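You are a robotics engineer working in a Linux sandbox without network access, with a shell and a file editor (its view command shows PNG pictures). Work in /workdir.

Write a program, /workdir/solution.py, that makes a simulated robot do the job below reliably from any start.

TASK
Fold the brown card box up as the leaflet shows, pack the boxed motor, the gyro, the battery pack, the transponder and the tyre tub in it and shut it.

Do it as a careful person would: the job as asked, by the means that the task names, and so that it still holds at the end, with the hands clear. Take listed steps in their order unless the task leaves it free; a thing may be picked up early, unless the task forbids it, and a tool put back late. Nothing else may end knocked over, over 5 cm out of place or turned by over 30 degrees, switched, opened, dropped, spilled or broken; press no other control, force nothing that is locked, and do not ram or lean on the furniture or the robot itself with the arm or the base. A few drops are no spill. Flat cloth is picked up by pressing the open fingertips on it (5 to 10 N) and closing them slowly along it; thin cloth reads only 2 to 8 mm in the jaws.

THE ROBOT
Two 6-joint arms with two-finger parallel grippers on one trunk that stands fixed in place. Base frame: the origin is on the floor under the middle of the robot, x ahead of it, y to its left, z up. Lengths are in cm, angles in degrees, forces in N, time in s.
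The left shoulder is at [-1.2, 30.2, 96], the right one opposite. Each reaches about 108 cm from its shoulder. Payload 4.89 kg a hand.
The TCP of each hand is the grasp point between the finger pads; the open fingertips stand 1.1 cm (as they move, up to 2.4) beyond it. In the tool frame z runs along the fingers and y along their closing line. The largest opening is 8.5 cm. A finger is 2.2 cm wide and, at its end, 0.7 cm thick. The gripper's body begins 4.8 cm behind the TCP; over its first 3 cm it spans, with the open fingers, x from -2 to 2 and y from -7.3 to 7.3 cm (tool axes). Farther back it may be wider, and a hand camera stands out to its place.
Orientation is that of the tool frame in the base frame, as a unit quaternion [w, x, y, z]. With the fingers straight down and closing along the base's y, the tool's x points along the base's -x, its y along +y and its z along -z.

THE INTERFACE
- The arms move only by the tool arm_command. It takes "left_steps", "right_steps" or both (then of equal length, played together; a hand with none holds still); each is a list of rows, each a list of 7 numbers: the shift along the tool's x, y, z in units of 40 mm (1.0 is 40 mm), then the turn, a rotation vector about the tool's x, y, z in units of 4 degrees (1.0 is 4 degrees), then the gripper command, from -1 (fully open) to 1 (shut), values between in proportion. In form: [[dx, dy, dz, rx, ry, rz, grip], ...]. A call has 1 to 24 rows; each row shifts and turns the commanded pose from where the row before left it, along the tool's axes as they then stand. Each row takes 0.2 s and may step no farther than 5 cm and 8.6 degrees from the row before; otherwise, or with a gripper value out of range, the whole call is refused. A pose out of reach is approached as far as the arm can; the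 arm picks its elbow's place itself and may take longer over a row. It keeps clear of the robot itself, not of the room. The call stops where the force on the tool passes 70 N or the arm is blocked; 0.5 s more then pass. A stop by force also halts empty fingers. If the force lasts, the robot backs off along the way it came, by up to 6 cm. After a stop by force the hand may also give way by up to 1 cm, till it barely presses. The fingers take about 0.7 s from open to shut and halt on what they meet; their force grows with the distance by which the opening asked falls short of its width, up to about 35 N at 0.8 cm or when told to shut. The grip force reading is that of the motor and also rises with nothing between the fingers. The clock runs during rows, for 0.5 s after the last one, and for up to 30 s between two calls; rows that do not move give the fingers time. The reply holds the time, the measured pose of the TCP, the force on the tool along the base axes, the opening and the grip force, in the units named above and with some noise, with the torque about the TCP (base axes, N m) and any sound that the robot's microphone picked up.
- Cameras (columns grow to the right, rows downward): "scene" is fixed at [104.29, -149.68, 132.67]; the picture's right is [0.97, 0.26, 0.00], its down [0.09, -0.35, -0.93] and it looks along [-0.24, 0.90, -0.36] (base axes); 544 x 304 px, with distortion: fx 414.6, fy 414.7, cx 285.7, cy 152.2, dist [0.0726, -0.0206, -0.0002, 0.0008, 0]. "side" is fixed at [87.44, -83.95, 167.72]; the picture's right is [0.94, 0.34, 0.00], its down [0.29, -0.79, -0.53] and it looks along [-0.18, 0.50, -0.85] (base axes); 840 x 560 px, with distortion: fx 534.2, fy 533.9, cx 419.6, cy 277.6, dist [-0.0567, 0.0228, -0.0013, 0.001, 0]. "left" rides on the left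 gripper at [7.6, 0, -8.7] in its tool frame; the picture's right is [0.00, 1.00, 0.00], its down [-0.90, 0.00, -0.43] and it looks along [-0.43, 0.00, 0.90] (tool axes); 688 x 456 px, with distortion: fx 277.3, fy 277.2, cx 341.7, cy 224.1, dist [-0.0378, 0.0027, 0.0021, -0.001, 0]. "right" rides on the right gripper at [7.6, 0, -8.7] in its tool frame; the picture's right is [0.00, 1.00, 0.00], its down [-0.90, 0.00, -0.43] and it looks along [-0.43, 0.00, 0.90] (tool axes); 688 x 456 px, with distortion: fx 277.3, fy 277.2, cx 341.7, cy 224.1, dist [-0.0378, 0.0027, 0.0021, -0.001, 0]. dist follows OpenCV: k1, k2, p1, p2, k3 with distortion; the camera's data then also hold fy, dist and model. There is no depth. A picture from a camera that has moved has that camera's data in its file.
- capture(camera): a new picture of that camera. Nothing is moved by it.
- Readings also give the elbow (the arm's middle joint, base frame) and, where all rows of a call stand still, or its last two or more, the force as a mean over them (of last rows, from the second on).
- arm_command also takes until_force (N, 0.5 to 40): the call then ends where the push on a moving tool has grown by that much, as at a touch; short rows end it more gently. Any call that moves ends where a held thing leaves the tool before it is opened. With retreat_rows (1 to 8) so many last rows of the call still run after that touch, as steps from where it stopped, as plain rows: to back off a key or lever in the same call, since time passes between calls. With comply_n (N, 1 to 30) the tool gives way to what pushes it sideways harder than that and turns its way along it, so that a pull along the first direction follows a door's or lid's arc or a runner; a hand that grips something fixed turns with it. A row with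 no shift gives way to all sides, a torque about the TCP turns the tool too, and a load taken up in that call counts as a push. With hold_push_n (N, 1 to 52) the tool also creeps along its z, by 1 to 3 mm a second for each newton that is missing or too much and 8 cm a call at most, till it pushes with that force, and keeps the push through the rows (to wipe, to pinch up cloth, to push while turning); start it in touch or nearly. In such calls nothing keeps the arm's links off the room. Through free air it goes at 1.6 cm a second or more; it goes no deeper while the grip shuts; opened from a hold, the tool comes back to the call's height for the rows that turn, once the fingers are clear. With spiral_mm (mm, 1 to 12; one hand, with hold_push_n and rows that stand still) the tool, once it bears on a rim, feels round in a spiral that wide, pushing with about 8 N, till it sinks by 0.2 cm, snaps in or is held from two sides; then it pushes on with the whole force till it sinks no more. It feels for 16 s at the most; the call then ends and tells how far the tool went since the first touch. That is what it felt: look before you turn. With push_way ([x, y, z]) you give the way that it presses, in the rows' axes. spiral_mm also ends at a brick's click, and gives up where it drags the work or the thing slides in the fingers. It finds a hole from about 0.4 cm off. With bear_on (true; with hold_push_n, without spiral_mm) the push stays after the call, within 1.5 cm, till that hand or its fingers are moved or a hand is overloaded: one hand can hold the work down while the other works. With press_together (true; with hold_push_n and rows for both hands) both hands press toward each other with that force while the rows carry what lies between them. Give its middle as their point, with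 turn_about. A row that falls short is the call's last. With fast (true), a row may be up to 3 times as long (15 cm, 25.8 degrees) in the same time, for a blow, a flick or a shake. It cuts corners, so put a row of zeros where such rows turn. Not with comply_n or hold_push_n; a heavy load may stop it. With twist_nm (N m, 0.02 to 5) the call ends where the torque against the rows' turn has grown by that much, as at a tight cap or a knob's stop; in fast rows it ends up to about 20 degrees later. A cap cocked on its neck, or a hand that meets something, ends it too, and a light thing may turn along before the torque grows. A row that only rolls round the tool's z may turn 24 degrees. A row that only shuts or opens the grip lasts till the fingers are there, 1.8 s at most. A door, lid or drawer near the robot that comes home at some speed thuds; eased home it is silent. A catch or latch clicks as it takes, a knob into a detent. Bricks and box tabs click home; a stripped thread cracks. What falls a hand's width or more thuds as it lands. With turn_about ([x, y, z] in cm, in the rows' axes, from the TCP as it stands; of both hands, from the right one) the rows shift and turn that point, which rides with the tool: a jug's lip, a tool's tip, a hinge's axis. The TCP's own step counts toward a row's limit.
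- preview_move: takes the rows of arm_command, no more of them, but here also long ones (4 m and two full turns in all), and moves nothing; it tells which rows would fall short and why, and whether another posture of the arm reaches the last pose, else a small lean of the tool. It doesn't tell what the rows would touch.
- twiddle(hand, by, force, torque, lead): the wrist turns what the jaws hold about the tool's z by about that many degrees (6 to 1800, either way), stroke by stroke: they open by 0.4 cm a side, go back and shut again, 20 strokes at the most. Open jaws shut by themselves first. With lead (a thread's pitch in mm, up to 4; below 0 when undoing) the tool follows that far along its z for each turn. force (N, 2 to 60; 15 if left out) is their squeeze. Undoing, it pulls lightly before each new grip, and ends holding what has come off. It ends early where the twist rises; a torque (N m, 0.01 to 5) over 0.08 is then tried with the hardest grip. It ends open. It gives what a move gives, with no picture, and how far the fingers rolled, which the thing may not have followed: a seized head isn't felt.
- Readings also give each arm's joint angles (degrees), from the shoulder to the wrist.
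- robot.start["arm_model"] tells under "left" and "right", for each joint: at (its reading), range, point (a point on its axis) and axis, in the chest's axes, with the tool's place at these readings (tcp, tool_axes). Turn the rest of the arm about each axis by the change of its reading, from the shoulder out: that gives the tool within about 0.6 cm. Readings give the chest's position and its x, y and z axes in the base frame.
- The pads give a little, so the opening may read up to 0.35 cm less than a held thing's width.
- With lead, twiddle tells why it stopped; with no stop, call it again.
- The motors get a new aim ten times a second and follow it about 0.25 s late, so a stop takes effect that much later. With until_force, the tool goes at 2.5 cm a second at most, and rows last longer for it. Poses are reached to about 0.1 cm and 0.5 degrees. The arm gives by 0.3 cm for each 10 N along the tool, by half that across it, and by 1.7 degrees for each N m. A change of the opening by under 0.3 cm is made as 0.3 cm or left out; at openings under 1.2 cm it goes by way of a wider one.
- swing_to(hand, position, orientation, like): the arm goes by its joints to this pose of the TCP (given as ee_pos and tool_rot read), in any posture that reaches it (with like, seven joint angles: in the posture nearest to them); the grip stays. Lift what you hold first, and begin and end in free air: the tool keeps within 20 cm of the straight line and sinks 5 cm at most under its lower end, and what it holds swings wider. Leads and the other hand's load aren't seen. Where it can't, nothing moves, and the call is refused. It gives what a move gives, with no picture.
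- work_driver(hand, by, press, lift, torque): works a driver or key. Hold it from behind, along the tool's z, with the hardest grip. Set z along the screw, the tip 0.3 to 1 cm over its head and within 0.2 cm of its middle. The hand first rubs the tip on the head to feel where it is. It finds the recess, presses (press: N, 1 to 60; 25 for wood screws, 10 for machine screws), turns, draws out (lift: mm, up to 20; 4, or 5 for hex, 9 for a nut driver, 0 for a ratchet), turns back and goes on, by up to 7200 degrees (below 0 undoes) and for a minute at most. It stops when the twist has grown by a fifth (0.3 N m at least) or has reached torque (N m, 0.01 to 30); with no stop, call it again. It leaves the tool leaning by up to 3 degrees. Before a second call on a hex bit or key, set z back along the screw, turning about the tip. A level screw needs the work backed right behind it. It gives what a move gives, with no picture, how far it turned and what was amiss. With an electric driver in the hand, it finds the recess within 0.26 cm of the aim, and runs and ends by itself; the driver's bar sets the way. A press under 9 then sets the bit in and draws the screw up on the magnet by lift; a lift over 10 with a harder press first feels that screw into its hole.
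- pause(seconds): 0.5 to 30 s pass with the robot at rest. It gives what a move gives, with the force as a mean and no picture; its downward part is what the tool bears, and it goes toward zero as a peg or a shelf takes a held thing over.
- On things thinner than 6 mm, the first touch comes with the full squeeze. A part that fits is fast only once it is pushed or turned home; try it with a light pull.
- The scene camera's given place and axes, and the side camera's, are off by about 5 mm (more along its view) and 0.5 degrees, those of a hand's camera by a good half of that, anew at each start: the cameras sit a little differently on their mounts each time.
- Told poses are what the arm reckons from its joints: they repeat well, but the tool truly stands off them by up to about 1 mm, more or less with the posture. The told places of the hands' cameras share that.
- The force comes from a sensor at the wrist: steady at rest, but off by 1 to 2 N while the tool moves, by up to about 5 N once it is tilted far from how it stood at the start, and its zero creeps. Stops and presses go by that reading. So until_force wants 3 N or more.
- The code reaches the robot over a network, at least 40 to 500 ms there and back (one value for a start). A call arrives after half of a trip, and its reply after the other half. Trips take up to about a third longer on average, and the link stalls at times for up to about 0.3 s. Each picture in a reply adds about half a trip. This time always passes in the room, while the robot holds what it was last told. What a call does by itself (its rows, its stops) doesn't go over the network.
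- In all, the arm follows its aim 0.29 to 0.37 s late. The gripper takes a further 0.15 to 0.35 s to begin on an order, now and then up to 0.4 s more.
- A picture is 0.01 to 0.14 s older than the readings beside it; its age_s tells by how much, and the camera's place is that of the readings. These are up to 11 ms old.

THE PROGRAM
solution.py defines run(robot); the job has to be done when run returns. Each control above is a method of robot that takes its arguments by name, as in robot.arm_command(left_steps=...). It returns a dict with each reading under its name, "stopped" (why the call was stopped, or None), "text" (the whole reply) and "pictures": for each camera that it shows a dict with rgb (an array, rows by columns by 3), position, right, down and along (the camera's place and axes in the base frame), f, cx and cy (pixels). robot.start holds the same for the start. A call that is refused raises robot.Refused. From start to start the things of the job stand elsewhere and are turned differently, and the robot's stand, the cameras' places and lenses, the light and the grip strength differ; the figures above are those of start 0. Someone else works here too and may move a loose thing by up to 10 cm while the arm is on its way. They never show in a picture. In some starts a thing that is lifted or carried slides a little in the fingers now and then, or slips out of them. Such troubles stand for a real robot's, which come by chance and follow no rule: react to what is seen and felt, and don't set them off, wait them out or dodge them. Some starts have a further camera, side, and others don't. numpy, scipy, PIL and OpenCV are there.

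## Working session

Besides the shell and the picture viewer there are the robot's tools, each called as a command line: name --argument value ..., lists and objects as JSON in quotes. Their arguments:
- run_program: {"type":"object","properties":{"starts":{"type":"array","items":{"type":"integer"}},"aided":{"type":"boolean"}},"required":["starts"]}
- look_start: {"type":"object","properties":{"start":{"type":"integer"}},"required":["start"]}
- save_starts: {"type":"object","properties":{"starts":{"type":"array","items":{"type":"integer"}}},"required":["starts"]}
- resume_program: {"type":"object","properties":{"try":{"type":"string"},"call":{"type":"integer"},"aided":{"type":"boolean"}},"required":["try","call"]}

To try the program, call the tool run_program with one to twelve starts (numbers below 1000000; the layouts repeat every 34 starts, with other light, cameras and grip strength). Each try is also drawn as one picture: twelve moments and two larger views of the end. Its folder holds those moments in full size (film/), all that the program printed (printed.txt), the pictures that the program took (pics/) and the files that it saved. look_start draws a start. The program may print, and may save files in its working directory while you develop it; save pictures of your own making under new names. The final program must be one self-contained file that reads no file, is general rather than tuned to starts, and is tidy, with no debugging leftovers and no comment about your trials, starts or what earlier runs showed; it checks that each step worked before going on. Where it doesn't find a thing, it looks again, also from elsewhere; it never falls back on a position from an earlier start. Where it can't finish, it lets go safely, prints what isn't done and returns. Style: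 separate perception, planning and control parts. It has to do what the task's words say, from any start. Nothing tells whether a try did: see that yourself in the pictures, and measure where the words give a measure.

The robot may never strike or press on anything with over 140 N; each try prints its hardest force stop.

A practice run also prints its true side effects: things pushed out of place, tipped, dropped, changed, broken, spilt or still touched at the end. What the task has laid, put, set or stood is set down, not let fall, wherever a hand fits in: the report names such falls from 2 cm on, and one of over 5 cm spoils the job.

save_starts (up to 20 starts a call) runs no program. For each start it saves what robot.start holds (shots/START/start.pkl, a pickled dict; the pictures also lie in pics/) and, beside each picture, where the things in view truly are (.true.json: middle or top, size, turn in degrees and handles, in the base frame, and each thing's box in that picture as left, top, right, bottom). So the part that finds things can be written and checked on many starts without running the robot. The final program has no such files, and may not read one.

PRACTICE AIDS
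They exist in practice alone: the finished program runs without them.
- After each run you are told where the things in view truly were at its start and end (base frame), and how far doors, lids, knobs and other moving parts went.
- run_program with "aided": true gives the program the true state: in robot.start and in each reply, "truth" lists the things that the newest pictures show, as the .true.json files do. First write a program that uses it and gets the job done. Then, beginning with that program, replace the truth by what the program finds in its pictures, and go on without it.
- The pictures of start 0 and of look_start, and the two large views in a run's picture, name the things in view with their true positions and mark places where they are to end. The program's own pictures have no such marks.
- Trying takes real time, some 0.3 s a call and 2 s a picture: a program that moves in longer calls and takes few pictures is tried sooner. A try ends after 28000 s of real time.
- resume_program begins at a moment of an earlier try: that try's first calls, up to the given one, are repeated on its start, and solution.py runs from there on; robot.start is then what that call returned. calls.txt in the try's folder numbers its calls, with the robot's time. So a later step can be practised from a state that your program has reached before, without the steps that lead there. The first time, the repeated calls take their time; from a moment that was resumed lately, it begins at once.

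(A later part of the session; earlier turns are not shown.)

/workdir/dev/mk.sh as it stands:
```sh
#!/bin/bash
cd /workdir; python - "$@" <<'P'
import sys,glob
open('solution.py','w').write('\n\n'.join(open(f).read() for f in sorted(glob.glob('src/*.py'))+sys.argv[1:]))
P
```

```bash
cd /workdir; grep -h "^26\|^11" tmp/f0.txt tmp/f1.txt | cut -c250-700; cat src/h_job.py
```

```text
h8@-1,-2,-1 tyrR0h5>27,21 tyrL0h8@-6,0,0 r3 r3 OK | sim 1186 calls 373 pics 83 cpu 79
 batL0h8@-1,-2,-1 tyrR0h8@-6,0,-0 r1 [Mishap: no place on the table leaves room to shut the box.] [Stopped: no success in 6 tries. Not done: shut the box.] | sim 1182 calls 381 pics 93 cpu 189
# ======================================================================================
# The job
# ======================================================================================

TRIES = 6
WIDE_VIEWS = [(25, 22), (72, 22)]
CLOSE_VIEWS = [(86, 32), (14, 32), (86, 12), (14, 12), (50, 14)]


class Job:
    """Keeps what is known of the box and the parts, and takes the steps one by one."""

    def __init__(self, robot):
        self.arms = Arms(robot)
        self.first_pictures = [Picture(camera, shot) for camera, shot in robot.start["pictures"].items() if camera != "side"]
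        self.hands = Hands(self.arms, find_room(self.first_pictures))
        self.mounts, self.warmths = {}, {}
        self.box, self.loose, self.offered, self.tidied = None, {}, set(), set()
        self.attempt, self.confirmations = 0, 0
        self.steps = [*FOLDING, *CLOSING]

    @property
    def room(self):
        return self.hands.room

    def loose_blocks(self, without=None):
        return [part.block(place) for part, place in self.loose.items() if part != without]

    def about(self, without=None):
        """The blocks that the box and the parts take up."""
        return self.loose_blocks(without) + (self.box.blocks() + self.box.load_blocks(without) if self.box else [])

    def unpacked(self):
        return [part for part in PARTS if not self.box or part not in self.box.load]

    def place_of(self, part):
        return self.box.place @ self.box.load[part] if part in self.box.load else self.loose.get(part)

    def book(self, part, place, overhang=0.4):
        """Notes that the part is at this place: packed if it lies well inside the folded box, or else loose."""
        inside = np.linalg.inv(self.box.place) @ place
        self.box.load.pop(part, None)
        self.loose.pop(part, None)
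        if self.box.is_locked and stowage_room(part, inside) > -overhang:
            self.box.load[part] = shifted(inside, (CARD - inside[2, 3]) * Z)
        else:
            self.loose[part] = shifted(place, (self.room.top - place[2, 3]) * Z)

    def left_undone(self):
        return ([step.title for step in self.steps if step in FOLDING] + [f"pack the {part.name}" for part in self.unpacked()]
                + [step.title for step in self.steps if step in CLOSING])

    def do_all(self):
        self.persist(self.settle_in)
        while self.steps[0] in FOLDING:
            self.persist(self.fold)
        self.persist(lambda: self.make_room(self.steps))
        for _ in range(5 * len(PARTS)):
            if not self.persist(self.pack_next):
                break
        if self.unpacked():
            raise Trouble("the parts do not go into the box")
        while self.steps:
            self.persist(self.fold)

    def persist(self, action):
        """Does the action; after a mishap, draws back, looks the table over and tries again."""
        self.confirmations = 0
        for self.attempt in range(TRIES):
            try:
                if self.attempt or self.box is None:
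                    self.survey()
                return action()
            except (Trouble, ValueError) as trouble:
                print(f"Mishap: {trouble}.")
                self.hands.withdraw()
        raise Trouble(f"no success in {TRIES} tries")

    # ---- looking -----------------------------------------------------------------------

    def look(self, camera):
        return Picture(camera, self.arms.look(camera), self.mounts.get(camera, np.eye(4)), self.warmths.get(camera))

    def view(self, target, distance, **options):
        """A list with a picture of the target from about this distance; empty if no camera gets there."""
        blocks = self.about() + [block(self.room.table, (0, 0, 0), (Room.LENGTH, Room.DEPTH, 3))]
        hand = self.hands.go_to_view(target, distance, blocks, **options)
        return [self.look(hand)] if hand else []

    def view_box(self, distance=40.0, **options):
        dots = self.box.dots()
        return self.view((dots.min(0) + dots.max(0)) / 2, distance, **options)

    def survey(self):
        """Looks the table over for the leaflet, the box and the loose parts, and looks closer while one is missing."""
        table = self.room.table
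        pictures = [picture for spot in WIDE_VIEWS for picture in self.view(carry(table, (*spot, 0)), 52, wide=table[:3, 0])]
        if self.box is None:
            self.hands.room = find_room(self.first_pictures + pictures)
        elif pictures:
            self.room.leaflet = find_leaflet(pictures, table)
        last, box, sought = self.box, None, list(PARTS) if self.unpacked() else []
        for spot in [*CLOSE_VIEWS, None]:
            box = box or find_box(pictures, self.room, self.box)
            if box and self.box is None:
                box, _ = calibrate([picture for picture in self.first_pictures if picture.camera in HANDS] + pictures,
                                   self.room, box, self.mounts)
            if box:
                self.box = box
                sought = [part for part in sought if not self.sight(part, pictures, 1.0)]
            missing = [part.name for part in self.unpacked() if part in sought] if box else ["box"]
            if not missing:
                self.confirmations = self.confirmations + 1 if last and gap(last.place, box.place)[0] < 0.8 else 0
                return self.inspect() if self.box.load and self.steps[0] is RAISING else None
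            if spot:
                pictures += self.view(carry(table, (*spot, 0)), 36)
        raise Trouble("cannot find the " + " and the ".join(missing))

    def inspect(self):
        """Takes a closer look at the open box and at what lies in it."""
        pictures = self.view(carry(self.box.place, 4 * Y), 30.0)
        self.box = track_box(pictures, self.room, self.box) or self.box
        for part in list(self.box.load):
            self.sight(part, pictures)

    def sight(self, part, pictures, tolerance=0.0):
        """Books the part where the pictures show it, unless that is within tolerance; returns whether they show it."""
        seen, known = find_part(pictures, self.room, self.box, part, part in self.offered), self.place_of(part)
        if seen is not None and known is not None:
            seen = part.matched(seen, known)
        if seen is not None and (known is None or not is_near(seen, known, tolerance, 12 * tolerance)):
            self.book(part, seen)
        return seen is not None

    def locate(self, part, hand):
        """The part's place as this hand sees it, or else as it is seen from elsewhere."""
        if not (self.sight(part, [self.look(hand)])
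                or self.sight(part, self.view(self.place_of(part)[:3, 3], 26.0, unlike=[self.arms.place(hand)]))):
            raise Trouble(f"the {part.name} is not in sight")
        return self.place_of(part)

    def check_place(self, hand):
        """A glance from where the hand is; it is overruled once two surveys running have found the box in its place."""
        if self.confirmations < 2 and has_moved(self.look(hand), self.room, self.box, self.loose_blocks()):
            raise Trouble("the box is not where it was")

    def check_fold(self, step, outcomes):
        """Sees where the box stands now, and that the panel rests where it should; with more looks if in doubt."""
        self.box, pictures, stands = self.box.folded(step.result), [], []
        middle = (self.box.dots().mean(0) + carry(self.box.motions()[step.panel], PANELS[step.panel].dots).mean(0)) / 2
        for looks, distance in enumerate((35.0, 30.0, 32.0)[:step.looks + 1], 1):
            for picture in self.view(middle, distance, wide=self.box.place[:3, 1], unlike=stands):
                pictures.append(picture)
                stands.append(self.arms.place(picture.camera))
            seen = self.box.folded(fold_state(pictures, self.room, self.box, step.panel, outcomes))
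            box = track_box(pictures, self.room, seen) or find_box(pictures, self.room, seen) or find_box(
                pictures, self.room, self.box)
            if box:
                self.box = self.box.at(box.place)
                seen = self.box.folded(fold_state(pictures, self.room, self.box, step.panel, outcomes))
                if step.is_done(seen.folds) and looks >= step.looks:
                    self.box = seen
                    return
        self.box = seen
        raise Trouble(f"the card has not stayed as it should on trying to {step.title}" if box else "the box is not in sight")

    # ---- making room -------------------------------------------------------------------

    def settle_in(self):
        """Brings the blank to where it can be folded, and has each camera see it from two sides to learn its error."""
        self.make_room(self.steps)
        pictures = []
        for hand in HANDS:
            pictures += self.view_box(38.0, hands=[hand])
            pictures += self.view_box(27.0, hands=[hand], unlike=[self.arms.place(hand)])
        self.box, seen = calibrate(pictures, self.room, self.box, self.mounts)
        if not seen:
            raise Trouble("the box is not where it was")
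        self.warmths = usual_warmths(pictures, self.room)

    def make_room(self, steps):
        """Slides the box to where the steps can be done, or as many as possible, and takes the parts out of the way."""
        plans = (plan_place(self.room, self.box, steps[:count]) for count in sorted({len(steps), max(1, len(steps) - 1), 1})[::-1])
        goal, taken = next(filter(None, plans), (None, None))
        if goal is None:
            raise Trouble(f"no place on the table leaves room to {steps[0].title}")
        for _ in range(6):
            if is_near(self.box.place, goal, 1.0, 2.5):
                break
            route = plan_route(self.room, self.box, goal)
            slide = plan_slide(self.room, self.box, route)
            if slide is None:
                raise Trouble("no hand can slide the box")
            self.clear_away(joined(taken, slide.balls), card_balls(self.box, route))
            self.slide(slide)
        self.clear_away(taken, card_balls(self.box, [self.box.place]))

    def in_the_way(self, part, taken):
        return room_around(self.loose[part][:3, 3], taken)[0] < 0.3

    def clear_away(self, work, card):
        """Parks the parts that lie where the hands will work, or that the card would come up to."""
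        for part, place in list(self.loose.items()):
            now, nearest = (room_around(place[:3, 3], (card[0][:count], card[1]))[0] for count in (1, None))
            if self.in_the_way(part, work) or nearest < min(now - 0.7, 1.0):
                goals = self.parking_places(part, place[:3, 3], joined(work, card))
                if not self.move_part(plan_transfers(self.room, part, place, goals, self.about(part), rough=True)):
                    raise Trouble(f"the {part.name} cannot be taken out of the way")

    def parking_places(self, part, near, taken):
        return parking_places(self.room, self.loose[part], near, taken, [place for each, place in self.loose.items() if each != part])

    def slide(self, slide):
        hand, (_, *path, above) = slide.hand, slide.path
        self.hands.bring(hand, slide.path, self.about())
        self.check_place(hand)
        if self.box.is_locked:
            self.arms.follow(hand, path[:1], step=1.5)
            self.arms.grip(hand, 0.0)
            self.arms.follow(hand, [point.opened(0.0) for point in path], step=1.0, angle=3, wait=2)
            self.arms.grip(hand, above.width)
        else:
            self.hands.drag(hand, path, SLIDE_FORCE, step=1.5)
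        self.arms.follow(hand, [above], step=2.5)
        self.box = self.box.at(shifted(self.box.place, (path[-1].place - path[0].place)[:3, 3]))
        box = find_box(self.view_box(), self.room, self.box)
        if box is None:
            raise Trouble("the box is not seen after it was slid")
        self.box = box

    # ---- folding -----------------------------------------------------------------------

    def take_up(self, step):
        """Holds the card down, and brings the other hand to the start of the step's path."""
        team = plan_step(self.room, self.box, step)
        if team is None or any(self.in_the_way(part, team.balls) for part in self.loose):
            self.make_room(self.steps)
            team = plan_step(self.room, self.box, step)
        if team is None:
            raise Trouble(f"the hands have no room to {step.title}")
        holder, hold = other(team.hand), team.hold.moved(self.box.place)
        opening = placed(step.path[:2], self.box.place, team.rolled)
        self.hands.bring(holder, [hold.shifted(HOLD_APPROACH * Z), hold], self.about())
        self.check_place(holder)
        self.hands.take_hold(holder, hold, HOLD_FORCES[step.held])
        if not self.hands.try_travel(team.hand, opening[0], self.about()):
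            raise Trouble(f"the {team.hand} arm has no free way")
        self.check_place(team.hand)
        self.arms.follow(team.hand, opening, step=2.5, wait=2)
        self.arms.settle(team.hand)
        return team

    def fold(self):
        step = self.steps[0]
        raised = self.box.folds.get(step.panel, 0)
        work = step.again if step.again and raised > 35 else step
        team, place, outcomes = self.take_up(work), self.box.place, step.outcomes
        try:
            if work.crease and raised < 12:
                place, stayed = self.hands.lift_edge(team.hand, work.crease, place, team.rolled, work.press, self.attempt)
                if work.pinch and not stayed:
                    raise Trouble("the edge slipped off the finger")
            stroke = placed(work.stroke if work.crease else work.stroke[2:], place, team.rolled)
            self.arms.follow(team.hand, stroke, step=work.pace, angle=3, wait=2)
            if work.pinch and self.hands.pinch_home(team.hand, placed(work.pinch, place, team.rolled)):
                outcomes = [step.result]
            if team.together:
                self.hands.work_together({hand: placed(path, place) for hand, path in team.together.items()})
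        except Trouble as trouble:
            print(f"Mishap: {trouble}.")
            self.hands.withdraw()
        self.check_fold(step, outcomes)
        self.steps.pop(0)

    # ---- packing -----------------------------------------------------------------------

    def move_part(self, transfers):
        """Does the first of the transfers for which the hand has a free way; returns whether there was one."""
        hitches = Counter()
        for transfer in transfers:
            if hitches[transfer.hand] < 3 and self.hands.reach(transfer.hand, transfer.approach() + transfer.carriage(), self.about()):
                self.carry_out(transfer)
                return True
            hitches[transfer.hand] += 1
        return False

    def carry_out(self, transfer):
        part, hand = transfer.part, transfer.hand
        transfer = corrected(self.room, transfer, self.locate(part, hand), self.about(part))
        if transfer is None:
            raise Trouble(f"the {part.name} does not lie as it seemed to")
        self.hands.bring(hand, transfer.approach() + transfer.carriage(), self.about())
        if self.box.is_locked:
            self.offered.add(part)
        self.hands.transfer(transfer)
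        self.book(part, transfer.goal)
        if part in self.box.load:
            self.check_place(hand)
        self.locate(part, hand)

    def packings(self, part, leeway):
        """Ways to put the part into the box, and then ways to bring it to where a hand can do that."""
        start, blocks = self.place_of(part), self.about(part)
        slots = slot_places(self.room, self.box, part, leeway)
        yield from plan_transfers(self.room, part, start, slots, blocks)
        if part in self.loose:
            stops = self.parking_places(part, (start + self.box.place)[:3, 3] / 2, card_balls(self.box, [self.box.place]))
            yield from plan_fetchings(self.room, part, start, stops, slots, blocks)

    def draw_near(self, part):
        """Draws a part that the fingers cannot get round a little nearer; returns whether a hand could."""
        for _ in range(3):
            start = self.loose[part]
            hand, path = plan_drag(self.room, part, start, self.about(part)) or (None, None)
            if not hand or not self.hands.reach(hand, path, self.about()):
                return False
            if is_near(self.locate(part, hand), start, 0.4, 10.0):
                break
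        self.hands.bring(hand, path, self.about())
        self.arms.follow(hand, path[:2], step=1.5)
        self.hands.drag(hand, path[2:-1], DRAG_FORCE, step=0.5)
        self.arms.follow(hand, path[-1:], step=1.5, wait=2)
        self.locate(part, hand)
        return True

    def pack_next(self):
        """Takes a part toward a slot in the box, the nearest first and the round one last; returns whether one was left."""
        parts = sorted(self.loose, key=lambda part: (part.is_round, gap(self.loose[part], self.box.place)[0]))
        if not parts:
            return False
        for part in [part for part, place in self.box.load.items() if off_slot(part, place) > 1.1 and part not in self.tidied]:
            self.tidied.add(part)
            if self.move_part(self.packings(part, 0.8)):
                return True
        for part in parts:
            if any(self.move_part(self.packings(part, leeway)) for leeway in (0.8, np.inf)):
                return True
            self.book(part, self.loose[part], overhang=1.6)
            if part in self.box.load or self.draw_near(part):
                return True
        raise Trouble(f"no hand can take the {parts[0].name}")


def run(robot):
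    job = Job(robot)
    try:
        job.do_all()
        print("The box is folded, packed and shut.")
    except Trouble as trouble:
        print(f"Stopped: {trouble}. Not done: {'; '.join(job.left_undone())}.")
    finally:
        job.hands.withdraw()
```

```bash
cd /workdir; cat src/g_control.py
```

```text
# ======================================================================================
# Control
# ======================================================================================

MOST_ROWS = 24
HOLD_FORCES = {"floor": 30.0, "lid": 30.0, "top": 18.0}
SLIDE_FORCE, DRAG_FORCE = 15.0, 8.0
STIFFNESS = 23.0
BESIDE, RIM_HEIGHTS = 0.6, (0.03, 0.07, -0.02, -0.2)
NARROWEST_PART, LOCKED_WALL = 1.4, 1.15


class Arms:
    """Moves the arms along waypoints and keeps track of what they were told."""

    def __init__(self, robot):
        self.robot = robot
        self.readings, self.sounds = dict(robot.start), ""
        self.aim = {hand: Waypoint(self.place(hand), min(OPEN, self.width(hand))) for hand in HANDS}

    def place(self, hand):
        w, x, y, z = self.readings[f"{hand}_tool_rot"]
        return pose(self.readings[f"{hand}_ee_pos"], Rotation.from_quat([x, y, z, w]).as_matrix())

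    def width(self, hand):
        return self.readings[f"{hand}_width"]

    def force(self, hand):
        return np.array(self.readings[f"{hand}_force"], float)

    def balls(self, hand):
        angles = self.readings[f"{hand}_joint angles"]
        return arm_balls(hand, np.array([[*angles[:2], *angles[3:]]], float), self.aim[hand].width)

    def call(self, control, **arguments):
        try:
            reply = control(**arguments)
        except self.robot.Refused as refusal:
            raise Trouble(f"the robot refused: {refusal}") from refusal
        self.readings.update(reply)
        return reply

    def look(self, camera):
        return self.call(self.robot.capture, camera=camera)["pictures"][camera]

    @staticmethod
    def row(start, end):
        shift = start.place[:3, :3].T @ (end.place[:3, 3] - start.place[:3, 3]) / 4
        return [*map(float, shift), *map(float, turn_between(start.place, end.place) / 4),
                float(np.clip(1 - 2 * end.width / OPEN, -1, 1))]

    def move(self, paths, step=4.5, angle=8.0, wait=0, until=None):
        """The hands follow their paths in step, then wait so many rows; with until, returns whether they met something."""
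        options = {"until_force": until} if until else {}
        paths = {hand: [*path, *path[-1:] * wait] for hand, path in paths.items()}
        while all(paths.values()):
            paths = dict(zip(paths, refined_together([[self.aim[hand], *path] for hand, path in paths.items()], step, angle)))
            rows = {f"{hand}_steps": [self.row(*leg) for leg in zip(path, path[1:MOST_ROWS + 1])] for hand, path in paths.items()}
            reply = self.call(self.robot.arm_command, **rows, **options)
            self.sounds += " ".join(re.findall(r"heard: (.*)", reply["text"]))
            shortfalls = re.findall(r"short by ([\d.]+) cm and ([\d.]+) degrees", reply["text"])
            stopped, short = reply["stopped"] or "", any(float(by) > 0.4 or float(turned) > 3 for by, turned in shortfalls)
            last = min([len(*list(rows.values())[:1]), *map(int, re.findall(r"row (\d+)", stopped)[:1])])
            for hand, path in paths.items():
                self.aim[hand] = Waypoint(self.place(hand), path[last].width) if stopped or short else path[last]
            if stopped and len(paths) == 1:
                self.take_up_aim(other(*paths))
            if until and stopped and "left the tool" not in stopped:
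                return True
            if short or (stopped and "left the tool" not in stopped):
                raise Trouble(stopped or "a pose was out of reach")
            paths = {hand: path[last + (not stopped):] for hand, path in paths.items()}
        return False

    def follow(self, hand, path, **options):
        return self.move({hand: path}, **options)

    def take_up_aim(self, hand):
        """A stop makes both hands forget their aims; this gives the bystander its aim and its push back."""
        aim, self.aim[hand] = self.aim[hand], Waypoint(self.place(hand), self.aim[hand].width)
        if gap(aim.place, self.place(hand))[0] > 0.25:
            self.follow(hand, [aim], step=0.6, wait=1)

    def settle(self, hand):
        """In free air: takes out what the hand stands off its aim, and returns the force that it reads."""
        aim = self.aim[hand]
        self.aim[hand] = Waypoint(self.place(hand), aim.width)
        self.follow(hand, [aim], wait=2)
        return self.force(hand)

    def grip(self, hand, width, wait=3):
        self.follow(hand, [self.aim[hand].opened(width)], wait=wait)

    def press(self, hand, way, force, unloaded, most=1.8, friction=0.0):
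        """Moves the aim along way till the hand pushes with this force, over what its friction on the table takes."""
        moved = 0.0
        for _ in range(6):
            missing = force + np.dot(self.force(hand) - unloaded, way + friction * Z)
            if abs(missing) < 0.08 * force + 1:
                return True
            further = min(missing / STIFFNESS, most - moved)
            moved += further
            self.follow(hand, [self.aim[hand].shifted(further * way)], step=0.15, wait=3)
        return False


class Hands:
    """Brings the hands to their work without touching anything on the way."""

    def __init__(self, arms, room):
        self.arms, self.room = arms, room
        self.hold = None

    def try_travel(self, hand, goal, blocks):
        self.arms.aim[hand] = Waypoint(self.arms.place(hand), self.arms.aim[hand].width)
        path = plan_travel(self.room, hand, self.arms.aim[hand], goal, blocks, self.arms.balls(other(hand)))
        if path:
            self.arms.follow(hand, path, wait=2)
        return path is not None

    def make_way(self, hand, work, blocks):
        """Takes a hand that is not needed out of the space that the other will work in, if it can."""
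        if self.hold and self.hold[0] == hand:
            self.let_go()
        places = rest_places(self.room, hand, self.arms.aim[hand], work, self.arms.balls(other(hand)))
        return any(self.try_travel(hand, place, blocks) for place in places)

    def reach(self, hand, path, blocks, keep_free=None):
        """Brings the hand to the start of a path, with the other arm out of the way; returns whether it could."""
        if self.hold and self.hold[0] == hand:
            self.let_go()
        work = balls_at(hand, refined(path, 2.5, 12))
        if keep_free:
            work = joined(work, keep_free)
        if ball_clearance(self.arms.balls(other(hand)), work).min() < ENOUGH_ROOM + ARM_GAP:
            if not self.make_way(other(hand), work, blocks):
                return False
        if self.try_travel(hand, path[0], blocks):
            return True
        way = [self.arms.aim[hand], *(plan_travel(self.room, hand, self.arms.aim[hand], path[0], blocks) or [])]
        return (len(way) > 1 and self.make_way(other(hand), joined(work, balls_at(hand, way)), blocks)
                and self.try_travel(hand, path[0], blocks))

    def go_to_view(self, target, distance, blocks, hands=HANDS, wide=None, unlike=()):
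        """Takes a camera to where it sees the target, from another side than the unlike views; returns its hand."""
        self.let_go()
        choices = []
        for hand in hands:
            bystander = self.arms.balls(other(hand))
            for cost, view in view_places(self.room, hand, self.arms.aim[hand], target, distance, blocks, wide, unlike)[:4]:
                choices.append((cost + (ball_clearance(bystander, sight_balls(view, target))[0] < ENOUGH_ROOM), hand, view))
        for _, hand, view in sorted(choices, key=lambda choice: choice[0]):
            if self.reach(hand, [view], blocks, sight_balls(view, target)):
                return hand
        return None

    def bring(self, hand, path, blocks):
        if not self.reach(hand, path, blocks):
            raise Trouble(f"the {hand} arm has no free way")

    def bear_down(self, hand, point, force):
        """Comes down from above the point and presses on it."""
        self.arms.follow(hand, [point.shifted(0.8 * Z)], step=2.5, wait=2)
        unloaded = self.arms.settle(hand)
        self.arms.follow(hand, [point.shifted(-0.6 * force / STIFFNESS * Z)], step=0.4, wait=3)
        if not self.arms.press(hand, -Z, force, unloaded):
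            raise Trouble(f"the {hand} hand meets nothing to press on")

    def drag(self, hand, path, force, step):
        """Presses on the path's first point, and keeps the pressure on to its end."""
        self.bear_down(hand, path[0], force)
        depth = (self.arms.aim[hand].place - path[0].place)[2, 3]
        self.arms.follow(hand, [point.shifted(depth * Z) for point in path], step=step, angle=6, wait=2)

    def take_hold(self, hand, point, force):
        self.hold = (hand, point)
        self.bear_down(hand, point, force)

    def ease_off(self, hand, point):
        """Lifts a pressing hand to the point; the jerk of a finger that comes unstuck may stop it once."""
        try:
            self.arms.follow(hand, [point], step=0.5, wait=2)
        except Trouble:
            self.arms.follow(hand, [point], step=0.5, wait=2)

    def let_go(self):
        if self.hold:
            (hand, point), self.hold = self.hold, None
            self.ease_off(hand, point.shifted(0.5 * Z))
            with suppress(Trouble):
                self.arms.follow(hand, [point.shifted(HOLD_APPROACH * Z)], step=2.5)

    def feel_level(self, hand, point, unloaded):
        """Comes down on the point; returns how much higher than that the hand finds a surface, or None."""
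        for depth in (0.25, 0.45):
            self.arms.follow(hand, [point.shifted(-depth * Z)], step=0.3, wait=3)
            push = (self.arms.force(hand) - unloaded)[2]
            if push > 1.8:
                return (self.arms.place(hand) - point.place)[2, 3] + push / 80
        return None

    def meet_edge(self, hand, outward, push, unloaded):
        self.arms.follow(hand, [self.arms.aim[hand].shifted(-0.3 * outward)], step=0.15, wait=3)
        if not self.arms.press(hand, -outward, push, unloaded, most=1.5, friction=0.4):
            raise Trouble("the finger does not meet the card's edge")

    def go_beside_edge(self, hand, edge, outward, unloaded, attempt):
        """Sets the finger on the table beside the flat card's edge or, beyond the table's rim, about level with it."""
        def go(*spots):
            self.arms.follow(hand, [edge.shifted(out * outward + up * Z) for out, up in spots], step=0.4, wait=2)

        level = self.feel_level(hand, edge.shifted(BESIDE * outward), unloaded)
        if level is not None:
            return go((BESIDE, level - 0.15))
        # What the finger meets from beyond the rim may be the rim or the card; the level just behind it tells which.
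        go((BESIDE, -0.3))
        self.meet_edge(hand, outward, 7.0, unloaded)
        out = np.dot((self.arms.place(hand) - edge.place)[:3, 3], outward) - 0.45
        go((out + 0.85, -0.3), (out + 0.85, 0.8), (out, 0.8))
        self.arms.settle(hand)
        level = max(self.feel_level(hand, edge.shifted(out * outward), unloaded) or 0.0, -0.1)
        if level < CARD / 2:
            return go((out, level - 0.15))
        overhangs = int(self.room.inside(edge.place[:3, 3] + OPEN / 2 * outward) < -0.3)
        height = min(level - CARD, 0.1) + RIM_HEIGHTS[(attempt - overhangs) % len(RIM_HEIGHTS)]
        go((out, 0.8), (out + 0.85, 0.8), (out + 0.85, height))
        self.arms.settle(hand)

    def lift_edge(self, hand, crease, place, rolled, push, attempt):
        """Lifts the flat panel by its edge; returns the box's place as it was felt, and whether the edge stayed on the pad."""
        outward, (edge,) = place[:3, :3] @ crease.outward, placed([crease.pad((crease.length, 0))], place, rolled)
        self.arms.follow(hand, [edge.shifted(BESIDE * outward + 0.8 * Z)], step=1.0, wait=2)
        unloaded = self.arms.settle(hand)
        self.go_beside_edge(hand, edge, outward, unloaded, attempt)
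        self.meet_edge(hand, outward, push, unloaded)
        felt = (self.arms.aim[hand].place - edge.place)[:3, 3] + (self.arms.force(hand) - unloaded) / STIFFNESS
        place = shifted(place, np.dot(felt, outward) * outward)
        rise, leave = crease.lift(push / STIFFNESS)
        self.arms.follow(hand, placed(rise, place, rolled), step=0.3, wait=2)
        stayed = np.dot(self.arms.force(hand) - unloaded, outward) > 0.35 * push
        self.arms.follow(hand, placed(leave, place, rolled), step=1.0)
        return place, stayed

    def pinch_home(self, hand, path):
        """Pinches the rolled wall together, again if it sticks on the way; returns whether its tabs locked."""
        for _ in range(3):
            self.arms.sounds = ""
            self.arms.follow(hand, path, step=0.5, angle=3, wait=2)
            thickness = self.arms.width(hand)
            self.arms.grip(hand, path[0].width)
            locked = "click" in self.arms.sounds or 2 * CARD < thickness < LOCKED_WALL
            if locked or not LOCKED_WALL < thickness < path[0].width - 0.5:
                break
        if not locked:
            self.arms.grip(hand, OPEN)
        self.arms.follow(hand, [self.arms.aim[hand].shifted(FREE_HEIGHT * Z)], step=2.5, wait=2)
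        return locked

    def work_together(self, paths):
        """The holding hand leaves its hold, and both go on along their paths in step unless the card resists."""
        (holder, _), self.hold = self.hold, None
        self.ease_off(holder, paths[holder][0])
        if self.arms.move(paths, step=0.35, angle=2, wait=2, until=16):
            raise Trouble("the card does not give way")

    def holds_part(self, hand):
        return self.arms.aim[hand].width == 0 and self.arms.width(hand) > NARROWEST_PART

    def take_part(self, transfer):
        hand, arms = transfer.hand, self.arms
        try:
            if arms.follow(hand, transfer.approach(), step=1.0, wait=1, until=7):
                raise Trouble(f"the fingers met something beside the {transfer.part.name}")
            arms.grip(hand, 0.0, wait=4)
            if not self.holds_part(hand) or arms.width(hand) > transfer.grasp.width + 0.8:
                raise Trouble(f"the fingers did not close on the {transfer.part.name}")
        except Trouble:
            arms.grip(hand, transfer.approach()[0].width)
            arms.follow(hand, transfer.approach()[1::-1], step=1.5)
            raise

    def carry_part(self, hand, path):
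        self.arms.follow(hand, [point.opened(0.0) for point in path], step=2.0, angle=6, wait=2)
        if not self.holds_part(hand):
            raise Trouble("the part slipped out of the fingers")

    def set_down(self, hand, point):
        """Lowers the part till it stands and lets go, unless it meets nothing, or something well above the point."""
        arms, point = self.arms, point.opened(0.0)
        stands = (arms.follow(hand, [point.shifted(0.9 * Z)], step=1.0, wait=2, until=6)
                  or arms.follow(hand, [point.shifted(-1.6 * Z)], step=0.15, wait=2, until=4))
        if not stands or (arms.place(hand) - point.place)[2, 3] > 1.4:
            raise Trouble("the part cannot be set down in its place")
        arms.grip(hand, arms.width(hand) + 1.0)
        arms.follow(hand, [arms.aim[hand].shifted(HOLD_APPROACH * Z)], step=1.5, wait=2)

    def transfer(self, transfer):
        """Takes a part to the transfer's goal, or puts it back if it cannot be set down there."""
        hand, (start, *way, goal) = transfer.hand, transfer.carriage()
        self.take_part(transfer)
        try:
            self.carry_part(hand, way)
            self.set_down(hand, goal)
        except Trouble:
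            if self.holds_part(hand):
                here = self.arms.aim[hand]
                self.carry_part(hand, [here.shifted((way[0].place - here.place)[2, 3] * Z), way[0]])
                self.set_down(hand, start)
            raise

    def withdraw(self):
        """Lets go of the card, and lifts both hands clear of the table as far as they can."""
        for hand in sorted(HANDS, key=lambda hand: bool(self.hold) and hand == self.hold[0]):
            with suppress(Trouble):
                if self.hold and hand == self.hold[0]:
                    self.let_go()
                else:
                    self.lift_clear(hand)

    def lift_clear(self, hand):
        """Sets down and lets go of whatever is between the fingers, and lifts the hand."""
        if self.holds_part(hand):
            here = self.arms.aim[hand]
            self.arms.follow(hand, [here.shifted((self.room.top - here.place[2, 3]) * Z)], step=0.4, until=5)
        if self.arms.width(hand) > self.arms.aim[hand].width + 0.15:
            self.arms.grip(hand, min(OPEN, self.arms.width(hand) + 1.5))
        start = self.arms.aim[hand]
        rise = self.room.top + 1.5 * FREE_HEIGHT - start.place[2, 3]
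        for by in (rise, rise / 2) if rise > 0 else ():
            path = [start.drawn_back(min(by, 2.0)), start.drawn_back(min(by, 2.0)).shifted(by * Z)]
            sweep = sweep_of(self.room, hand, path, slack=0.7)
            if sweep and sweep.room > min(0.0, self.room.clearance(self.arms.balls(hand))[0]):
                return self.arms.follow(hand, path, step=1.5)
```

```bash
cd /workdir; dev/mk.sh dev/w.py; python -c "import ast;ast.parse(open('solution.py').read())"
```

```text
(no output)
```

run_program --starts '[30,31,32,33,22,29,19,23,24,11,26]' --aided true

```text
start 30: the program ran to its end; ended at 1596 s after 514 calls; force stops 0; side effects: none; picture: runs/078_start30/film.png
truly, at the start (base frame, cm): brown card box middle [78.6, -33.9, 74.1], turned 34.0 degrees; boxed motor middle [91.7, -56.9, 75.2], turned -30.0 degrees; brown card box inside top [78.5, -33.7, 74.3], turned 34.0 degrees; gyro middle [107.0, -37.6, 75.0], turned -141.0 degrees; battery pack middle [96.3, -51.5, 75.2], turned -159.0 degrees; transponder middle [38.2, -2.9, 75.0], turned -4.0 degrees; tyre tub middle [52.9, -12.6, 75.1], turned -11.0 degrees; brown card box left side middle [68.5, -40.7, 74.1], turned to 0.0 degrees (shut 90.0, open 0.0); brown card box left back ear middle [62.9, -32.5, 74.1], turned to 0.0 degrees (shut 90.0, open 0.0); brown card box lid flap middle [62.7, -10.3, 74.1], turned to 0.0 degrees (shut 90.0, open 0.0); brown card box left front ear middle [74.1, -49.0, 74.1], turned to -0.0 degrees (shut 90.0, open 0.0); brown card box left lid wing middle [58.3, -23.8, 74.1], turned to 0.0 degrees (shut 90.0, open 0.0); brown card box lid middle [67.7, -17.8, 74.1], turned to 0.0 degrees (shut 90.0, open 0.0);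 brown card box right lid wing middle [76.8, -11.3, 74.1], turned to 0.0 degrees (shut 90.0, open 0.0); card box leaflet middle [89.8, -9.1, 88.5], turned -45.0 degrees; brown card box back wall middle [73.0, -25.6, 74.1], turned to -0.0 degrees (shut 90.0, open 0.0)
truly, at the end (base frame, cm): brown card box middle [67.4, -29.9, 74.1], turned 34.0 degrees; boxed motor middle [72.2, -29.6, 75.5], turned -56.0 degrees; brown card box inside top [67.3, -29.8, 74.3], turned 34.0 degrees; gyro middle [67.6, -32.2, 75.3], turned 125.0 degrees; battery pack middle [68.7, -24.5, 75.5], turned 124.0 degrees; transponder middle [64.7, -27.8, 75.3], turned -56.0 degrees; tyre tub middle [62.3, -32.7, 75.4], turned -3.0 degrees; brown card box lid middle [67.0, -29.3, 78.9], turned to 94.8 degrees (shut 90.0, open 0.0); brown card box wall top middle [71.4, -35.8, 79.3], turned to 88.6 degrees (shut 90.0, open 0.0); brown card box right lid wing middle [74.5, -24.4, 77.0], turned to 96.1 degrees (shut 90.0, open 0.0); brown card box right side middle [75.4, -24.4, 76.7], turned to 89.7 degrees (shut 90.0, open 0.0); brown card box right front ear middle [77.0, -31.9, 76.7], turned to 89.6 degrees (shut 90.0, open 0.0); brown card box right back ear middle [69.0, -20.2, 76.7], turned to 89.5 degrees (shut 90.0, open 0.0); brown card box inner wall middle [71.2, -35.5, 76.8], turned to 91.9 degrees (shut 90.0, open 0.0); brown card box lid flap middle [71.0, -35.1, 76.5], turned to 83.4 degrees (shut 90.0, open 0.0); brown card box front wall middle [71.6, -36.0, 76.7], turned to 89.5 degrees (shut 90.0, open 0.0)
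truly, parts that move: brown card box left side turns from 90 (shut) to 0 (open) degrees: 0 at the start, -0.4 to 149.1 on the way, 89.9 at the end; brown card box left back ear turns from 90 (shut) to 0 (open) degrees: 0 at the start, -46.4 to 165.3 on the way, 89.5 at the end; brown card box lid flap turns from 90 (shut) to 0 (open) degrees: 0 at the start, 0 to 92.6 on the way, 83.4 at the end; brown card box left front ear turns from 90 (shut) to 0 (open) degrees: -0 at the start, -46.4 to 164.6 on the way, 89.6 at the end; brown card box left lid wing turns from 90 (shut) to 0 (open) degrees: 0 at the start, 0 to 164.5 on the way, 95 at the end; brown card box lid turns from 90 (shut) to 0 (open) degrees: 0 at the start, -0.6 to 94.8 on the way, 94.8 at the end; brown card box right lid wing turns from 90 (shut) to 0 (open) degrees: 0 at the start, 0 to 167.5 on the way, 96.1 at the end; brown card box back wall turns from 90 (shut) to 0 (open) degrees: -0 at the start, -0.2 to 90.6 on the way, 87.7 at the end
[514] The box is folded, packed and shut.

start 31: the program ran to its end; ended at 1481 s after 541 calls; force stops 0; side effects: none; picture: runs/078_start31/film.png
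truly, at the start (base frame, cm): brown card box middle [75.5, -28.7, 74.1], turned 36.0 degrees; boxed motor middle [87.1, -58.5, 75.2], turned -81.0 degrees; brown card box inside top [75.4, -28.6, 74.3], turned 36.0 degrees; gyro middle [111.0, -42.8, 75.0], turned -44.0 degrees; battery pack middle [102.0, -59.0, 75.2], turned -107.0 degrees; transponder middle [65.0, 13.4, 75.0], turned -98.0 degrees; tyre tub middle [45.1, 4.4, 75.1], turned -24.0 degrees; brown card box lid flap middle [58.9, -5.7, 74.1], turned to 0.0 degrees (shut 90.0, open 0.0); brown card box right lid wing middle [73.0, -6.2, 74.1], turned to 0.0 degrees (shut 90.0, open 0.0); brown card box lid middle [64.2, -13.0, 74.1], turned to 0.0 degrees (shut 90.0, open 0.0); brown card box left side middle [65.6, -35.9, 74.1], turned to 0.0 degrees (shut 90.0, open 0.0); brown card box left front ear middle [71.5, -44.0, 74.1], turned to -0.0 degrees (shut 90.0, open 0.0); card box leaflet middle [89.8, -9.1, 88.5], turned -45.0 degrees; brown card box left back ear middle [59.8, -27.8, 74.1], turned to 0.0 degrees (shut 90.0, open 0.0); brown card box right back ear middle [79.6, -13.6, 74.1], turned to 0.0 degrees (shut 90.0, open 0.0); brown card box left lid wing middle [55.0, -19.2, 74.1], turned to 0.0 degrees (shut 90.0, open 0.0)
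truly, at the end (base frame, cm): brown card box middle [70.2, -30.3, 74.1], turned 40.0 degrees; boxed motor middle [70.8, -24.8, 75.5], turned -50.0 degrees; brown card box inside top [70.1, -30.2, 74.3], turned 40.0 degrees; gyro middle [74.7, -29.3, 75.3], turned -50.0 degrees; battery pack middle [67.4, -27.9, 75.5], turned 131.0 degrees; transponder middle [70.8, -33.1, 75.3], turned -50.0 degrees; tyre tub middle [65.0, -33.6, 75.4], turned -27.0 degrees; brown card box lid middle [69.7, -29.7, 79.0], turned to 94.2 degrees (shut 90.0, open 0.0); brown card box wall top middle [74.8, -35.7, 79.3], turned to 87.7 degrees (shut 90.0, open 0.0); brown card box right lid wing middle [76.8, -24.2, 77.1], turned to 96.9 degrees (shut 90.0, open 0.0); brown card box right side middle [77.6, -24.1, 76.7], turned to 89.6 degrees (shut 90.0, open 0.0); brown card box right front ear middle [79.9, -31.4, 76.7], turned to 89.6 degrees (shut 90.0, open 0.0); brown card box lid flap middle [74.3, -35.1, 76.7], turned to 84.4 degrees (shut 90.0, open 0.0); brown card box inner wall middle [74.6, -35.5, 76.8], turned to 92.6 degrees (shut 90.0, open 0.0); brown card box right back ear middle [70.9, -20.5, 76.7], turned to 89.5 degrees (shut 90.0, open 0.0); brown card box front wall middle [75.0, -36.0, 76.7], turned to 89.5 degrees (shut 90.0, open 0.0)
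truly, parts that move: brown card box lid flap turns from 90 (shut) to 0 (open) degrees: 0 at the start, 0 to 94.8 on the way, 84.4 at the end; brown card box right lid wing turns from 90 (shut) to 0 (open) degrees: 0 at the start, 0 to 170.3 on the way, 96.9 at the end; brown card box lid turns from 90 (shut) to 0 (open) degrees: 0 at the start, -0.6 to 94.2 on the way, 94.2 at the end; brown card box left side turns from 90 (shut) to 0 (open) degrees: 0 at the start, -0.2 to 148.6 on the way, 90 at the end; brown card box left front ear turns from 90 (shut) to 0 (open) degrees: -0 at the start, -44.5 to 164.9 on the way, 89.6 at the end; brown card box left back ear turns from 90 (shut) to 0 (open) degrees: 0 at the start, -44.4 to 163.9 on the way, 89.5 at the end; brown card box right back ear turns from 90 (shut) to 0 (open) degrees: 0 at the start, -33.9 to 166 on the way, 89.5 at the end; brown card box left lid wing turns from 90 (shut) to 0 (open) degrees: 0 at the start, 0 to 166.6 on the way, 95.8 at the end
[313] Mishap: the card has not stayed as it should on trying to fold the left wing up.
[541] The box is folded, packed and shut.

start 32: the program ran to its end; ended at 2000 s after 669 calls; force stops 0; side effects: none; picture: runs/078_start32/film.png
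truly, at the start (base frame, cm): brown card box middle [79.0, -34.7, 74.1], turned 32.0 degrees; boxed motor middle [89.4, -57.6, 75.2], turned 105.0 degrees; brown card box inside top [78.9, -34.5, 74.3], turned 32.0 degrees; gyro middle [103.1, -47.1, 75.0], turned -84.0 degrees; battery pack middle [110.8, -49.8, 75.2], turned 105.0 degrees; transponder middle [54.9, 4.8, 75.0], turned -128.0 degrees; tyre tub middle [58.4, -0.5, 75.1], turned -140.0 degrees; brown card box lid flap middle [64.0, -10.5, 74.1], turned to 0.0 degrees (shut 90.0, open 0.0); brown card box left back ear middle [63.4, -32.7, 74.1], turned to 0.0 degrees (shut 90.0, open 0.0); brown card box left side middle [68.6, -41.1, 74.1], turned to 0.0 degrees (shut 90.0, open 0.0); brown card box lid middle [68.7, -18.2, 74.1], turned to 0.0 degrees (shut 90.0, open 0.0); brown card box left lid wing middle [59.1, -23.8, 74.1], turned to 0.0 degrees (shut 90.0, open 0.0); brown card box right lid wing middle [78.0, -12.0, 74.1], turned to 0.0 degrees (shut 90.0, open 0.0); card box leaflet middle [89.8, -9.1, 88.5], turned -45.0 degrees; brown card box left front ear middle [73.9, -49.6, 74.1], turned to -0.0 degrees (shut 90.0, open 0.0); brown card box back wall middle [73.7, -26.2, 74.1], turned to -0.0 degrees (shut 90.0, open 0.0)
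truly, at the end (base frame, cm): brown card box middle [67.3, -32.1, 74.1], turned 32.0 degrees; boxed motor middle [72.0, -31.9, 75.5], turned 121.0 degrees; brown card box inside top [67.2, -31.9, 74.3], turned 32.0 degrees; gyro middle [64.5, -29.7, 75.3], turned -58.0 degrees; battery pack middle [67.4, -34.7, 75.5], turned 121.0 degrees; transponder middle [68.9, -27.1, 75.3], turned -59.0 degrees; tyre tub middle [61.8, -34.8, 75.4], turned -149.0 degrees; brown card box lid middle [66.9, -31.5, 79.1], turned to 93.7 degrees (shut 90.0, open 0.0); brown card box wall top middle [71.0, -38.1, 79.3], turned to 88.1 degrees (shut 90.0, open 0.0); brown card box right lid wing middle [74.7, -27.0, 77.2], turned to 95.8 degrees (shut 90.0, open 0.0); brown card box right side middle [75.5, -27.0, 76.7], turned to 89.5 degrees (shut 90.0, open 0.0); brown card box right front ear middle [76.8, -34.6, 76.7], turned to 89.6 degrees (shut 90.0, open 0.0); brown card box right back ear middle [69.4, -22.5, 76.7], turned to 89.7 degrees (shut 90.0, open 0.0); brown card box lid flap middle [70.6, -37.5, 76.8], turned to 84.7 degrees (shut 90.0, open 0.0); brown card box inner wall middle [70.9, -37.8, 76.8], turned to 92.4 degrees (shut 90.0, open 0.0); brown card box front wall middle [71.2, -38.4, 76.7], turned to 89.5 degrees (shut 90.0, open 0.0)
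truly, parts that move: brown card box lid flap turns from 90 (shut) to 0 (open) degrees: 0 at the start, 0 to 94.8 on the way, 84.7 at the end; brown card box left back ear turns from 90 (shut) to 0 (open) degrees: 0 at the start, -37.4 to 163 on the way, 89.7 at the end; brown card box left side turns from 90 (shut) to 0 (open) degrees: 0 at the start, -2.4 to 146.5 on the way, 89.5 at the end; brown card box lid turns from 90 (shut) to 0 (open) degrees: 0 at the start, -0.6 to 93.7 on the way, 93.7 at the end; brown card box left lid wing turns from 90 (shut) to 0 (open) degrees: 0 at the start, 0 to 166.8 on the way, 95.3 at the end; brown card box right lid wing turns from 90 (shut) to 0 (open) degrees: 0 at the start, 0 to 167.2 on the way, 95.8 at the end; brown card box left front ear turns from 90 (shut) to 0 (open) degrees: -0 at the start, -37.5 to 165.5 on the way, 89.6 at the end; brown card box back wall turns from 90 (shut) to 0 (open) degrees: -0 at the start, -0.2 to 90.6 on the way, 87.7 at the end
[119] Mishap: the finger does not meet the card's edge.
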